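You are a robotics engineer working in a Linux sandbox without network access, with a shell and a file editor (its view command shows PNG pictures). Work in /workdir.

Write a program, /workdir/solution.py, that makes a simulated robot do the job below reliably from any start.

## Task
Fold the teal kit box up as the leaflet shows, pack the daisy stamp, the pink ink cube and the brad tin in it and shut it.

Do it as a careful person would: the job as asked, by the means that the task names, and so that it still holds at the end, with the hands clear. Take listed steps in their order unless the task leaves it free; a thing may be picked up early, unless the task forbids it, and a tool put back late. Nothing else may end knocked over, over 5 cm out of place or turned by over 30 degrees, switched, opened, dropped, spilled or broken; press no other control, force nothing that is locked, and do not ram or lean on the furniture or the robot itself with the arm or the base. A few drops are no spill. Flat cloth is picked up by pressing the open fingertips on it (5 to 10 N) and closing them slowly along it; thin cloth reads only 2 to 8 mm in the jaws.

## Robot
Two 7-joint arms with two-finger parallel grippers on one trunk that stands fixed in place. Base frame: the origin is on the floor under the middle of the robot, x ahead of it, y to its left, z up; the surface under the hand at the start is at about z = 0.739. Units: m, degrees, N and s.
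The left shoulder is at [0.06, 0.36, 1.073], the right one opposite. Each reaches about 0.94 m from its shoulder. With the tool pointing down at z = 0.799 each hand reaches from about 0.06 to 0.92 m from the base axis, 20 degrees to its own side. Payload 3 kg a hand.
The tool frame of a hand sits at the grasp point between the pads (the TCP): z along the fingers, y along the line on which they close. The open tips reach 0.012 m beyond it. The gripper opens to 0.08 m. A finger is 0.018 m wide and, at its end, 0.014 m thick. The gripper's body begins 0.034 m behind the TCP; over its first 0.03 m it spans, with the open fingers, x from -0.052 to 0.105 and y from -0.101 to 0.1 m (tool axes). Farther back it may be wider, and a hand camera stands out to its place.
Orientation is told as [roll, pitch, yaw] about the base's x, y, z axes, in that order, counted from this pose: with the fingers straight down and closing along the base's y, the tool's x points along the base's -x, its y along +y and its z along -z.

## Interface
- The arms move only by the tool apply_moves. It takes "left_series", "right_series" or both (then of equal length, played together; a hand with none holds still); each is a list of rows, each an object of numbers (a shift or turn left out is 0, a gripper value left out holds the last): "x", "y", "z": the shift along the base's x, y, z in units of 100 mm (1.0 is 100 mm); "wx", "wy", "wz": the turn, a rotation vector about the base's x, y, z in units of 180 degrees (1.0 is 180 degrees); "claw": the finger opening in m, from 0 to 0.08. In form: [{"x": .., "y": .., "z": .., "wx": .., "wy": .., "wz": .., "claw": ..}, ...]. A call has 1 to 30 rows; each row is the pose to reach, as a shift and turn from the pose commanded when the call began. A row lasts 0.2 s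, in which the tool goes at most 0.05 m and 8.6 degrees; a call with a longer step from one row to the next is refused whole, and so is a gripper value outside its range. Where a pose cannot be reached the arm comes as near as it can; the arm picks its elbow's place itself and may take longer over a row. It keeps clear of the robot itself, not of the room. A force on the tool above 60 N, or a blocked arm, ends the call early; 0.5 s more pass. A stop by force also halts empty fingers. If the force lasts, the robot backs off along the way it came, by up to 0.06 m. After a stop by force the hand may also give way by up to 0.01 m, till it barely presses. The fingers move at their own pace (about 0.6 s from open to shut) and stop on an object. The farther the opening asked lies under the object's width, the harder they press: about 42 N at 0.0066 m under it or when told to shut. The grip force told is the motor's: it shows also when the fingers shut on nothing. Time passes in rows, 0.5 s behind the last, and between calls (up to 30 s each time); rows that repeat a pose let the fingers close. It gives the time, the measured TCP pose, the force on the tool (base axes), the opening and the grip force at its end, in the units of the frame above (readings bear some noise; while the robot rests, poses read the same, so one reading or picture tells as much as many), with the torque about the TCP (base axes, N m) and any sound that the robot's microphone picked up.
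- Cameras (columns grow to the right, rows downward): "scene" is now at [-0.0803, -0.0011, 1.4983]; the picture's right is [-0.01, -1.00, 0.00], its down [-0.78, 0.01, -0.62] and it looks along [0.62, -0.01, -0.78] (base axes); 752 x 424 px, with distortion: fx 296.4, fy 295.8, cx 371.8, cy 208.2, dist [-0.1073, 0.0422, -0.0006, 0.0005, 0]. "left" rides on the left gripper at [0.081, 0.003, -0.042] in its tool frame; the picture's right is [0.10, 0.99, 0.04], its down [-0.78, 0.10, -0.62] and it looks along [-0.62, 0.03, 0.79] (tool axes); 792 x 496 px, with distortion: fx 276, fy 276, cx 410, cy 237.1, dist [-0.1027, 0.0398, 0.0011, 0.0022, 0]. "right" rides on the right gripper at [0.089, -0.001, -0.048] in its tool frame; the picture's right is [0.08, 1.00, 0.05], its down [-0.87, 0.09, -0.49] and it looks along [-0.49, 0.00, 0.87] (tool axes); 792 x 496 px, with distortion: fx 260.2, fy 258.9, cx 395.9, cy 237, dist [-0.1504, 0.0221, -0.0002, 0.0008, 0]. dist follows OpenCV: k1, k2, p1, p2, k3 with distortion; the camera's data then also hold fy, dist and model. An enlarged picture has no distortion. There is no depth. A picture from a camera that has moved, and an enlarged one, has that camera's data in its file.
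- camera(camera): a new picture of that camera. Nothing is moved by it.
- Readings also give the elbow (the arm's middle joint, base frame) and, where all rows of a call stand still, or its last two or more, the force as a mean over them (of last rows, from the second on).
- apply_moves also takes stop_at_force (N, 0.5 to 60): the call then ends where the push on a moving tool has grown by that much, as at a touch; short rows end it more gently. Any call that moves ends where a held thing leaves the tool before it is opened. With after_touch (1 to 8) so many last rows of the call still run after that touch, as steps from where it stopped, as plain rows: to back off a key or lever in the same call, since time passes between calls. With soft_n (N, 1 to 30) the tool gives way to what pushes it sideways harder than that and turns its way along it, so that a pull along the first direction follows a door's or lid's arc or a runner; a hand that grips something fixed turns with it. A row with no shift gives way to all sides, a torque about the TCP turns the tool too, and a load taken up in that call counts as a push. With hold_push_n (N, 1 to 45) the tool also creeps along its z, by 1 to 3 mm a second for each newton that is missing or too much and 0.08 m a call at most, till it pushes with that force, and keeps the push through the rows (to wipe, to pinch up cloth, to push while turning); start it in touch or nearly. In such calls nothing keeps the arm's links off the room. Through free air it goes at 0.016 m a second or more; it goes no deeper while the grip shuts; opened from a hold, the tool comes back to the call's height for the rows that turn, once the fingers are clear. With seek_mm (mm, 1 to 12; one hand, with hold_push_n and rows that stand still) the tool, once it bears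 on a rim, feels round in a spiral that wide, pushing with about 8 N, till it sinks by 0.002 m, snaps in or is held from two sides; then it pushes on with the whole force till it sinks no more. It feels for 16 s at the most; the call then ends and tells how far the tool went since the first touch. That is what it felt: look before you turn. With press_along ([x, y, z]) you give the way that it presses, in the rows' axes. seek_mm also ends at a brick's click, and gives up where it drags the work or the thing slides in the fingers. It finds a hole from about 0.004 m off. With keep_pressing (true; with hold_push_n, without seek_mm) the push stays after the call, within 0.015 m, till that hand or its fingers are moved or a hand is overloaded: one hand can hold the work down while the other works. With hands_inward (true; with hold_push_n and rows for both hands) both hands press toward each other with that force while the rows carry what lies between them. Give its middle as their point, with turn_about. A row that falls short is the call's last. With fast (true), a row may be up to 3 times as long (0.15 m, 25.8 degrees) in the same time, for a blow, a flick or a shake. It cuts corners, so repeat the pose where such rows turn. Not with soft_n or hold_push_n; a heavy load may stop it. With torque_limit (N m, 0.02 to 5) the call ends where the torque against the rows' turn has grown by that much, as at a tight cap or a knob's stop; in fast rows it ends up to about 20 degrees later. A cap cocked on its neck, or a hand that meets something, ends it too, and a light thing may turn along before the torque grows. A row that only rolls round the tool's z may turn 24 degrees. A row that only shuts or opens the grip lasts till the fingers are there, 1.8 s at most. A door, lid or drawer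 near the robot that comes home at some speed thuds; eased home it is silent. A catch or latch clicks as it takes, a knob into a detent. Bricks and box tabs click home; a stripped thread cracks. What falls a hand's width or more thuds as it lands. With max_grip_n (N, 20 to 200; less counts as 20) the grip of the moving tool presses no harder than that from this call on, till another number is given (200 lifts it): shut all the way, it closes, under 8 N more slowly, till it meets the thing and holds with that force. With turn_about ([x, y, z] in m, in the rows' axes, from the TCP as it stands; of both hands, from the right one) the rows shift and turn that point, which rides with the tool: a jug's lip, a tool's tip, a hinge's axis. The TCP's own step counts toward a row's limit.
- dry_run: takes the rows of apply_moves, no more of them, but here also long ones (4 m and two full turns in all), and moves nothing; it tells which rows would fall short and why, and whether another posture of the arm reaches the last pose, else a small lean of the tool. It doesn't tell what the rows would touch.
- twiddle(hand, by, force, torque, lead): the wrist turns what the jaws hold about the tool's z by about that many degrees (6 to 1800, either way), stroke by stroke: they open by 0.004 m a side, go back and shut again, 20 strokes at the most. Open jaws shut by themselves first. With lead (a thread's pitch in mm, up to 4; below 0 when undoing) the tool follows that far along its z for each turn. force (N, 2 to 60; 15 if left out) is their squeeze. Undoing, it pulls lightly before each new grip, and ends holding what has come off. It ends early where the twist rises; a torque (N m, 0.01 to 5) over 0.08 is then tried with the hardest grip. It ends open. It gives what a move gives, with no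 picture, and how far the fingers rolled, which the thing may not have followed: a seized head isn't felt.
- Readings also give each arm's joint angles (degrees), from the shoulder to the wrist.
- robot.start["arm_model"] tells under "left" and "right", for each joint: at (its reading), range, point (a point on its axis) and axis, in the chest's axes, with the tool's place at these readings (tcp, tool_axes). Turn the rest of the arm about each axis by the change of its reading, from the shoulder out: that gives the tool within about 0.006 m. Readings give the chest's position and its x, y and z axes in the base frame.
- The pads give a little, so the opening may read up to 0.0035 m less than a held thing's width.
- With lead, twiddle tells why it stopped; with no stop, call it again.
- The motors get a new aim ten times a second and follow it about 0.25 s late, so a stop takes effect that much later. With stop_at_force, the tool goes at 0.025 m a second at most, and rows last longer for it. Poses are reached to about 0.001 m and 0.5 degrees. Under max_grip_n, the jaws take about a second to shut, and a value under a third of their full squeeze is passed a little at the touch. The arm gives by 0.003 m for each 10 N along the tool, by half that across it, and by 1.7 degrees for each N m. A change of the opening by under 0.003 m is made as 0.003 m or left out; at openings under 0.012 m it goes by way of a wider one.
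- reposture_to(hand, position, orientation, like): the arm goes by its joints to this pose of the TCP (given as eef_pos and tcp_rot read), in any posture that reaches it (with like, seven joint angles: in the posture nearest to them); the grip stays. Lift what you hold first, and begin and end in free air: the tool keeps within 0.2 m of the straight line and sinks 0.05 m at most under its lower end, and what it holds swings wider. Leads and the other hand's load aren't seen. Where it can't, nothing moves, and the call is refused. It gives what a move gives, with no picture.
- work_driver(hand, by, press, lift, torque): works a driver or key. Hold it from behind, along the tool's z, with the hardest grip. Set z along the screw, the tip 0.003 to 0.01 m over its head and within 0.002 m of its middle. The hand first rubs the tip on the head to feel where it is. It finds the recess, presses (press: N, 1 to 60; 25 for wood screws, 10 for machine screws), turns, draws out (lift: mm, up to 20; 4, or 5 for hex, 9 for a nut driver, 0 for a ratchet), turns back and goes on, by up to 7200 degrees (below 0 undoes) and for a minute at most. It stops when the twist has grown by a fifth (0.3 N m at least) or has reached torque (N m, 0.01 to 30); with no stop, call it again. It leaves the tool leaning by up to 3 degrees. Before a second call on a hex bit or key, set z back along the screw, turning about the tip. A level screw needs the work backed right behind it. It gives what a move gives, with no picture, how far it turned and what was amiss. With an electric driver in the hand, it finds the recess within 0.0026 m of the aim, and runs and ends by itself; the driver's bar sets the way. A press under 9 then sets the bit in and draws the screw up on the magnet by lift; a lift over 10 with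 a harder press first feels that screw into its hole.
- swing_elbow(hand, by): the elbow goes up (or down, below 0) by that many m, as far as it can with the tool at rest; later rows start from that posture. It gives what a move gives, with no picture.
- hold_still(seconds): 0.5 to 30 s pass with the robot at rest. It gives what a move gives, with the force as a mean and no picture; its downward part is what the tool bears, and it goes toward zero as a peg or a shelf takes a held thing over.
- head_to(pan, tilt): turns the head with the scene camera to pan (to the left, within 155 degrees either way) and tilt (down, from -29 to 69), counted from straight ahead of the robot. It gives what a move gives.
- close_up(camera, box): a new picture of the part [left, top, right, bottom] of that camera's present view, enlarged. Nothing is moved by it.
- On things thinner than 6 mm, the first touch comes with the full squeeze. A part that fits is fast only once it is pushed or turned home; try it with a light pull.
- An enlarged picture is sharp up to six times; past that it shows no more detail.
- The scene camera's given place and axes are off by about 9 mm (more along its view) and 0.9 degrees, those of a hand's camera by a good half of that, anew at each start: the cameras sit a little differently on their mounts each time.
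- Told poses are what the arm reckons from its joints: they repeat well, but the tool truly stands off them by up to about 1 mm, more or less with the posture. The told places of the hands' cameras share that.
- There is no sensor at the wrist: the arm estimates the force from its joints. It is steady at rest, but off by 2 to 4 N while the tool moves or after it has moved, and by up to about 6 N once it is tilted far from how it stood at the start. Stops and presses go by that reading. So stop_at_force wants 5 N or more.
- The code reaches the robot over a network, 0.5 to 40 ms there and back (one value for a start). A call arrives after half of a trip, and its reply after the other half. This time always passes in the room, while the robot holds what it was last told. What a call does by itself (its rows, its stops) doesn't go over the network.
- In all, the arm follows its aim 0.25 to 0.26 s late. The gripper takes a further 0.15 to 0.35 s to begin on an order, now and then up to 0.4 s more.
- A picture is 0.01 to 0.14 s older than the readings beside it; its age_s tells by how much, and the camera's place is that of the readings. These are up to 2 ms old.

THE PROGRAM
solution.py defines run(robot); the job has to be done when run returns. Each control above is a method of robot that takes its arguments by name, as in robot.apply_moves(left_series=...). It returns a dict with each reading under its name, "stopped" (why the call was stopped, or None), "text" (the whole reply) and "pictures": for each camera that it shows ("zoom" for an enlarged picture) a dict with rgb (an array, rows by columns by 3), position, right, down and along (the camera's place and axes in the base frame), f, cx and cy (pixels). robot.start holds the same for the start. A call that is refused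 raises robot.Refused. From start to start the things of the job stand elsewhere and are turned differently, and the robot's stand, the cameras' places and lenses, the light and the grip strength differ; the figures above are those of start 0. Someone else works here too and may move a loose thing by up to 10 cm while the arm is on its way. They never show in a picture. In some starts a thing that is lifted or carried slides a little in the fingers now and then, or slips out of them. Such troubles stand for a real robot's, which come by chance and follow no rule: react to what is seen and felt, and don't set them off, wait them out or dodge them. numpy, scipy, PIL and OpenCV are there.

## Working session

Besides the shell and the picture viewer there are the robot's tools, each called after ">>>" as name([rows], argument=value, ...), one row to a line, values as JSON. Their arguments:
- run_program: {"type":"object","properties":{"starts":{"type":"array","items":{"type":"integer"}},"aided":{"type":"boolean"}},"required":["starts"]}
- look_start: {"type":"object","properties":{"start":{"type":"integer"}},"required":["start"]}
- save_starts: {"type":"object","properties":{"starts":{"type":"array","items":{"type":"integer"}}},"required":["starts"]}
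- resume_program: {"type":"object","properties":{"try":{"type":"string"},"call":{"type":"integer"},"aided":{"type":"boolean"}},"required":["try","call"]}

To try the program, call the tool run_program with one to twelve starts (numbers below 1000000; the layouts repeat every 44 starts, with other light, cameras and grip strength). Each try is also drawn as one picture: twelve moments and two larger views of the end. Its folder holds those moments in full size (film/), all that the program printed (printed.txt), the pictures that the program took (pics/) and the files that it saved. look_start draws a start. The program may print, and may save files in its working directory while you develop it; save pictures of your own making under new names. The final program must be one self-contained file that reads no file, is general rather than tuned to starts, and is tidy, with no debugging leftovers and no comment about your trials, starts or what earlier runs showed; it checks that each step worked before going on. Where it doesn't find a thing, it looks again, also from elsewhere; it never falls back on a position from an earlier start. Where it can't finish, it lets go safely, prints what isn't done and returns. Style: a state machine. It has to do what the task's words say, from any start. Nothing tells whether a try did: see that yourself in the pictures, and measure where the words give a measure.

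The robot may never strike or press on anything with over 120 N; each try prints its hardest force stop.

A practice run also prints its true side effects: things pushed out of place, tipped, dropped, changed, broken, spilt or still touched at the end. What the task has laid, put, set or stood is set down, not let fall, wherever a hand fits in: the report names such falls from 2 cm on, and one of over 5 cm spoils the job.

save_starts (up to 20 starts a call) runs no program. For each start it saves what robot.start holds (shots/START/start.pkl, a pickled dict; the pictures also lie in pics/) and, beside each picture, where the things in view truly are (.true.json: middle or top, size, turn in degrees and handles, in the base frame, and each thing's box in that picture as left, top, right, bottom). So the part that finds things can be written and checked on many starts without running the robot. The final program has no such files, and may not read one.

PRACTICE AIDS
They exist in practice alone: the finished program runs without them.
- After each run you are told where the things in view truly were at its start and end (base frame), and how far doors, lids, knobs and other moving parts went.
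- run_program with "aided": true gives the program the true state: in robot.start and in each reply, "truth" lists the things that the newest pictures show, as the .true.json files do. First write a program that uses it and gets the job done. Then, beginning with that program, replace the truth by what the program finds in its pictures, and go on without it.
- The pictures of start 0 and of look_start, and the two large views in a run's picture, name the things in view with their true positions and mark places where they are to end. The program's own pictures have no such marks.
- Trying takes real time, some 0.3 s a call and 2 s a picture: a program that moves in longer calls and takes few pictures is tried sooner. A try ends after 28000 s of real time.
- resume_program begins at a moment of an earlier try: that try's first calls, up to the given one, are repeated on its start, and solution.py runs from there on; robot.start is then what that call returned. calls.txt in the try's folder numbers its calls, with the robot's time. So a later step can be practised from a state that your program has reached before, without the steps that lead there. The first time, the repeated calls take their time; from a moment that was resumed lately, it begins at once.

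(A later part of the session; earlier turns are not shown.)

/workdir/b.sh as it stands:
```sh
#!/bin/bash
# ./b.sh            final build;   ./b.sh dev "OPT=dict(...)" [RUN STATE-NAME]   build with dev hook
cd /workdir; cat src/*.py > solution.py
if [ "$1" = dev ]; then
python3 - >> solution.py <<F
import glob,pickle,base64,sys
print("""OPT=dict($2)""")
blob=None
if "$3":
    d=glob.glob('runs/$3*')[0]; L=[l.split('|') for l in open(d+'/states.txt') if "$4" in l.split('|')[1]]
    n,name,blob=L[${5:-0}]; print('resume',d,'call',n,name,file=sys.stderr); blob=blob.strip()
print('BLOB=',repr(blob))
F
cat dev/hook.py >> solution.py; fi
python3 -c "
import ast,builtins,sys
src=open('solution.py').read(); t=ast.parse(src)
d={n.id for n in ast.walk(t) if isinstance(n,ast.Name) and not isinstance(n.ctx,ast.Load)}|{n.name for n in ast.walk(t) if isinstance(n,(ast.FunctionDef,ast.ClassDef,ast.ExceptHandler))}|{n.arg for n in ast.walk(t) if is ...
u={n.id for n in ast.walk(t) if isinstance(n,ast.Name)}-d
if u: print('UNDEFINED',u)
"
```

>>> resume_program(try="072_start146684", call=513, aided=true)

```text
start 146684: the program ran to its end; ended at 1072 s after 96 calls; force stops 0; side effects: none; picture: runs/073_start146684/film.png
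truly, at the start (base frame, m): teal kit box middle [0.611, -0.184, 0.739], turned -89.0 degrees; daisy stamp middle [0.652, 0.063, 0.753], turned -42.0 degrees; teal kit box inside top [0.613, -0.184, 0.74], turned -89.0 degrees; pink ink cube middle [0.703, 0.126, 0.752], turned -145.0 degrees; brad tin middle [0.793, 0.167, 0.753], turned 104.0 degrees; teal kit box right side middle [0.613, -0.295, 0.739], turned to -0.0 degrees (shut 90.0, open 0.0); teal kit box right front ear middle [0.516, -0.297, 0.739], turned to -0.0 degrees (shut 90.0, open 0.0); teal kit box right back ear middle [0.709, -0.293, 0.739], turned to 0.0 degrees (shut 90.0, open 0.0); teal kit box front wall middle [0.515, -0.186, 0.739], turned to -0.0 degrees (shut 90.0, open 0.0); teal kit box wall top middle [0.487, -0.186, 0.739], turned to -0.0 degrees (shut 90.0, open 0.0); teal kit box inner wall middle [0.459, -0.187, 0.739], turned to -0.0 degrees (shut 90.0, open 0.0); teal kit box back wall middle [0.707, -0.182, 0.739], turned to -0.0 degrees (shut 90.0, open 0.0); teal kit box right lid wing middle [0.803, -0.281, 0.739], turned to 0.0 degrees (shut 90.0, open 0.0); teal kit box left side middle [0.609, -0.073, 0.739], turned to -0.0 degrees (shut 90.0, open 0.0); teal kit box left front ear middle [0.512, -0.075, 0.739], turned to -0.0 degrees (shut 90.0, open 0.0); teal kit box lid middle [0.798, -0.181, 0.739], turned to 0.0 degrees (shut 90.0, open 0.0)
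truly, at the end (base frame, m): teal kit box middle [0.566, -0.075, 0.739], turned -180.0 degrees; teal kit box back wall middle [0.566, -0.147, 0.763], turned to 87.4 degrees (shut 90.0, open 0.0); teal kit box lid middle [0.566, -0.082, 0.787], turned to 93.0 degrees (shut 90.0, open 0.0); teal kit box right lid wing middle [0.483, -0.079, 0.769], turned to 88.1 degrees (shut 90.0, open 0.0)
truly, parts that move: teal kit box right side turns from 90 (shut) to 0 (open) degrees: -0 at the start, -0 to 137.2 on the way, 89.3 at the end; teal kit box right front ear turns from 90 (shut) to 0 (open) degrees: -0 at the start, -5.5 to 144.1 on the way, 89.6 at the end; teal kit box right back ear turns from 90 (shut) to 0 (open) degrees: 0 at the start, -5.5 to 145.7 on the way, 89.4 at the end; teal kit box front wall turns from 90 (shut) to 0 (open) degrees: -0 at the start, -1.2 to 90.6 on the way, 89.4 at the end; teal kit box wall top turns from 90 (shut) to 0 (open) degrees: -0 at the start, -0 to 97.6 on the way, 91 at the end; teal kit box inner wall turns from 90 (shut) to 0 (open) degrees: -0 at the start, -1.5 to 107.5 on the way, 88.2 at the end; teal kit box back wall turns from 90 (shut) to 0 (open) degrees: -0 at the start, -0.8 to 90.5 on the way, 87.4 at the end; teal kit box right lid wing turns from 90 (shut) to 0 (open) degrees: 0 at the start, 0 to 149.2 on the way, 88.1 at the end
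The box is folded, packed and shut.
```

```bash
cd /workdir && cat runs/073_start146684/log.txt; head -45 runs/073_start146684/trace.txt | cut -c1-150; cat dev/fresh.py; cat dev/x_slide.py | head -30
```

```text
#514 913s == find the box
#522 survey (566,-77,-180) err(0.3,-0.5,-0.1) RBE=87/0 LBE=88/0
#522 919s == pack the pink ink cube
#552 survey (566,-77,-180) err(0.3,-0.6,-0.1)
#552 970s == pack the brad tin
#580 survey (566,-77,-180) err(0.4,-0.6,-0.1)
#580 1012s == shut the lid
595   daisy stamp (617,-75,750) -90.0 t0 rel (51,-107,-68)
595   pink ink cube (565,-76,750) -90.0 t0 rel (-1,-108,-68)
595   brad tin (517,-76,750) 167.0 t0 rel (-48,-108,-68)
#607 survey (566,-75,-180) err(0.1,-0.3,-0.2) BW=87/87 LID=91/93 FL=70/87
#609 END 1072s RS=89 LS=89 RFE=90 LFE=90 RBE=89 LBE=89 FW=89 WT=91 IW=88 BW=87 LID=93 RW=88 LW=89 FL=87
== find the box
515 survey:1066 repo R(0.6,290.6,239.8)F(0,0,-3)g80 | RS=89 RFE=90 LFE=90 FW=89 WT=87 IW=92 BW=38 RW=88 LW=90 FL=56 box(0,-1,0)  
516 survey:1066 repo L(-0.7,-148.5,240.0)F(1,1,0)g80 | LS=89   
517 survey:1066  L(-0.5,-148.5,240.1)F(1,1,0)g80 R(0.7,291.1,240.0)F(0,-1,-2)g80 |    
518 survey:1066 hold |    
522 survey:1066  L(-0.8,-259.0,239.9)F(-0,3,0)g80 R(1.5,401.7,240.0)F(0,-0,-1)g80 |    
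== pack the pink ink cube
523 pack:1574 repo R(87.4,373.6,280.0)F(0,-1,-1)g80 | LBE=86   
524 look_f:1488 repo L(-163.8,-146.0,192.2)F(1,-2,2)g80 |    
525 look_f:1489  L(-163.7,-145.9,191.8)F(1,-2,2)g80 |    
#526 find pink ink cube 230 0.25 (34.7,49.9) -3
#526 find brad tin 230 0.78 (-1.3,-1.1) 0
527 look_f:1488 repo L(-48.6,-101.9,190.0)F(0,-1,2)g80 | RBE=86   
528 look_f:1489  L(-48.7,-101.7,189.7)F(-0,-1,2)g80 |    
#529 find pink ink cube 230 0.82 (0.4,0.1) 0
#529 find brad tin 230 0.73 (-1.6,-0.9) 0
530 pick:1546 repo L(-0.2,-54.4,215.2)F(0,1,-0)g80 |    
531 pick:1546  L(0.4,-0.3,92.8)F(0,0,1)g80 |    
532 check_:1538 hold L(0.1,-0.4,93.1)F(-0,1,0)g80 |    
#533 find pink ink cube 14 0.70 (0.4,-0.9) 0
534 pick:1550  L(0.0,1.6,44.9)F(0,0,4)g54 |    
535 pick:1551  L(-0.4,1.7,23.7)F(-0,2,3)g54 |    
536 pick:1553  L(-0.5,1.7,23.8)F(-0,2,2)g34 |    
537   pink ink cube (565,-77,807) -90.0 t0 rel (-1,-0,-11)
537 set_do:1561  L(0.5,0.1,80.6)F(0,2,-0)g34 |    
538   pink ink cube (566,-77,750) -90.0 t0 rel (-1,-0,-11)
538 set_do:1563  L(-0.5,0.4,23.8)F(1,1,8)g34 |    
539 set_do:1568  L(-0.3,0.5,23.8)F(2,2,3)g51 |    
540 set_do:1569  L(0.1,0.2,93.8)F(1,1,-1)g51 |    
541 pack:1587  L(0.0,0.2,93.9)F(1,1,-1)g80 |    
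542 check_:1538 hold L(0.0,0.2,93.9)F(1,1,-1)g80 |    
#543 find pink ink cube 14 0.67 (0.3,-0.5) 0
544 survey:1066  L(0.2,-55.0,214.6)F(0,1,1)g80 |    
545 survey:1066 repo L(-0.3,-148.8,239.9)F(1,1,-0)g80 |    
546 survey:1066 repo R(0.3,290.9,239.7)F(0,0,-2)g80 |    
547 survey:1066  L(-0.3,-148.8,239.8)F(0,1,-0)g80 R(0.5,291.2,239.7)F(0,0,-2)g80 |    
548 survey:1066 hold |    
552 survey:1066  L(0.2,-258.4,239.6)F(1,3,1)g80 R(0.9,401.3,240.3)F(0,-1,-2)g80 |    
== pack the brad tin
553 pack:1574 repo R(87.5,373.2,279.8)F(0,1,-1)g80 |    
554 look_f:1488 repo L(-163.5,-146.3,191.8)F(-1,1,-1)g80 |    
555 look_f:1489  L(-163.7,-146.2,191.8)F(-0,1,-1)g80 |    
#556 find brad tin 230 0.77 (-1.3,-1.1) 0
557 pick:1546 repo L(-225.7,-296.5,215.7)F(0,2,-1)g80 |    
558 pick:1546  L(-226.1,-242.0,97.6)F(1,-0,1)g80 |    
import glob,re,random,sys
used={int(re.search(r'start(\d+)',d).group(1)) for d in glob.glob('/workdir/runs/*_start*')}
out=[]
for L in map(int,sys.argv[1:]):
    while True:
        n=L+44*random.randrange(1000,22000)
        if n not in used: break
    out.append(n)
print(out)

def probe(self,hand):
    def sync():
        self.arms.call('camera',camera='scene'); B=spy.true(); self.box.update({k:B[k] for k in PLACE})
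    def trial(tag,spots,cams,dyaw,pre=5,gap=0,push=None,step=3,lean=6,fwd=0,fl=0):
        sync(); here=np.array([self.box[k] for k in PLACE]); goal=np.array([450,-250,dyaw])
        here[2]=goal[2]+wrap(here[2]-goal[2]); places=np.linspace(here,goal,9)
        if dyaw==-100: places=np.r_[places,[goal+np.append(30*(heading(a)-heading(90))[:2],0) for a in range(105,451,15)]]
        AX={h:rx(-(fwd if h=='right' else fl))@tool(cams[h],lean) for h in SIDE}
        grips={h:put(np.append(spots[h],7-pre),AX[h],(4.75*np.sign(-AX[h][2,0]),14*np.sign(round(-AX[h][2,1],3)),TIP-4)) for h in SIDE}
        for h,p in grips.items(): self.approach(h,shifted(p,70*UP),gap,self.carried(p,places))
        for height,st in ((pre+4,25),(0,2)): self.arms.move({h:self.world(shifted(grips[h],height*UP)) for h in SIDE},step=st)
        f0=[round(self.arms.force(h)[2]) for h in SIDE]; why=''
        play=self.arms.play
        if push: self.arms.play=lambda s,**o: play(s,hold_push_n=push,press_along=[0,0,-1],**o)
        try: self.steer(grips,places,step=step)
        except Setback as e: why=str(e)[:90]
        self.arms.play=play
        f1=[round(self.arms.force(h)[2]) for h in SIDE]
        if push: self.arms.restart(SIDE)
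        self.rise(*SIDE); sync()
        say(tag,'turn',round(goal[2]-here[2]),f0,f1,'lag',fv(np.array([self.box['x']-goal[0],self.box['y']-goal[1],wrap(self.box['yaw']-goal[2])]),0),why)
    S={'left':(-100,0),'right':(100,0)}; C={'left':180,'right':0}
    E={'left':(-111,96),'right':(111,96)}
    for tag,k in VARIANTS(S,E,C):
        for d in (-120,-85,-100): trial(tag,dyaw=d,**k)
    raise Quit()
Job.raise_side=probe
VARIANTS=lambda S,E,C:[(f'fwd{f}',dict(spots=E,cams=C,fwd=f,fl=f,pre=4.5,step=10)) for f in (4,8,14,-8)]+[
 ('cam90 12',dict(spots=E,cams={'left':180,'right':90},lean=12,pre=3.5,step=10)),('lean15',dict(spots=E,cams=C,lean=15,pre=3.5,step=10)),('lean-5',dict(spots=E,cams=C,lean=-5,pre=3.5,step=10)),
```

```bash
cd /workdir && ./b.sh && rm -rf bak/src074 && cp -r src bak/src074 && cp solution.py bak/solution074.py && awk 'length>120' solution.py | wc -l && python3 - <<'E'
import glob,re,collections
c=collections.Counter()
for d in glob.glob('/workdir/runs/*_start*'):
    r,n=map(int,re.search(r'(\d+)_start(\d+)',d).groups())
    if r in (56,60,61,62,65,66,72): c[n%44]+=1
print(sorted((c[k],k) for k in range(44)))
print([int(re.search(r'start(\d+)',d).group(1))%44 for d in glob.glob('/workdir/runs/072_*')])
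E
```

```text
0
[(1, 4), (1, 6), (1, 7), (1, 11), (1, 14), (1, 20), (1, 24), (1, 25), (1, 26), (1, 27), (1, 29), (1, 30), (1, 31), (1, 34), (1, 35), (1, 37), (1, 38), (1, 40), (1, 42), (1, 43), (2, 0), (2, 1), (2, 2), (2, 3), (2, 5), (2, 13), (2, 15), (2, 16), (2, 17), (2, 18), (2, 19), (2, 28), (2, 32), (2, 36), (2, 39), (3, 8), (3, 9), (3, 10), (3, 12), (3, 23), (4, 21), (4, 22), (4, 33), (7, 41)]
[39, 36, 23, 22, 22, 33, 21, 33, 10, 9, 21, 32]
```

```bash
cd /workdir && python3 dev/fresh.py 4 6 7 11 14 20 24 25 26 27 29 30
```

```text
[946004, 91042, 276679, 522247, 847674, 220988, 202292, 541533, 423218, 462687, 887113, 930322]
```

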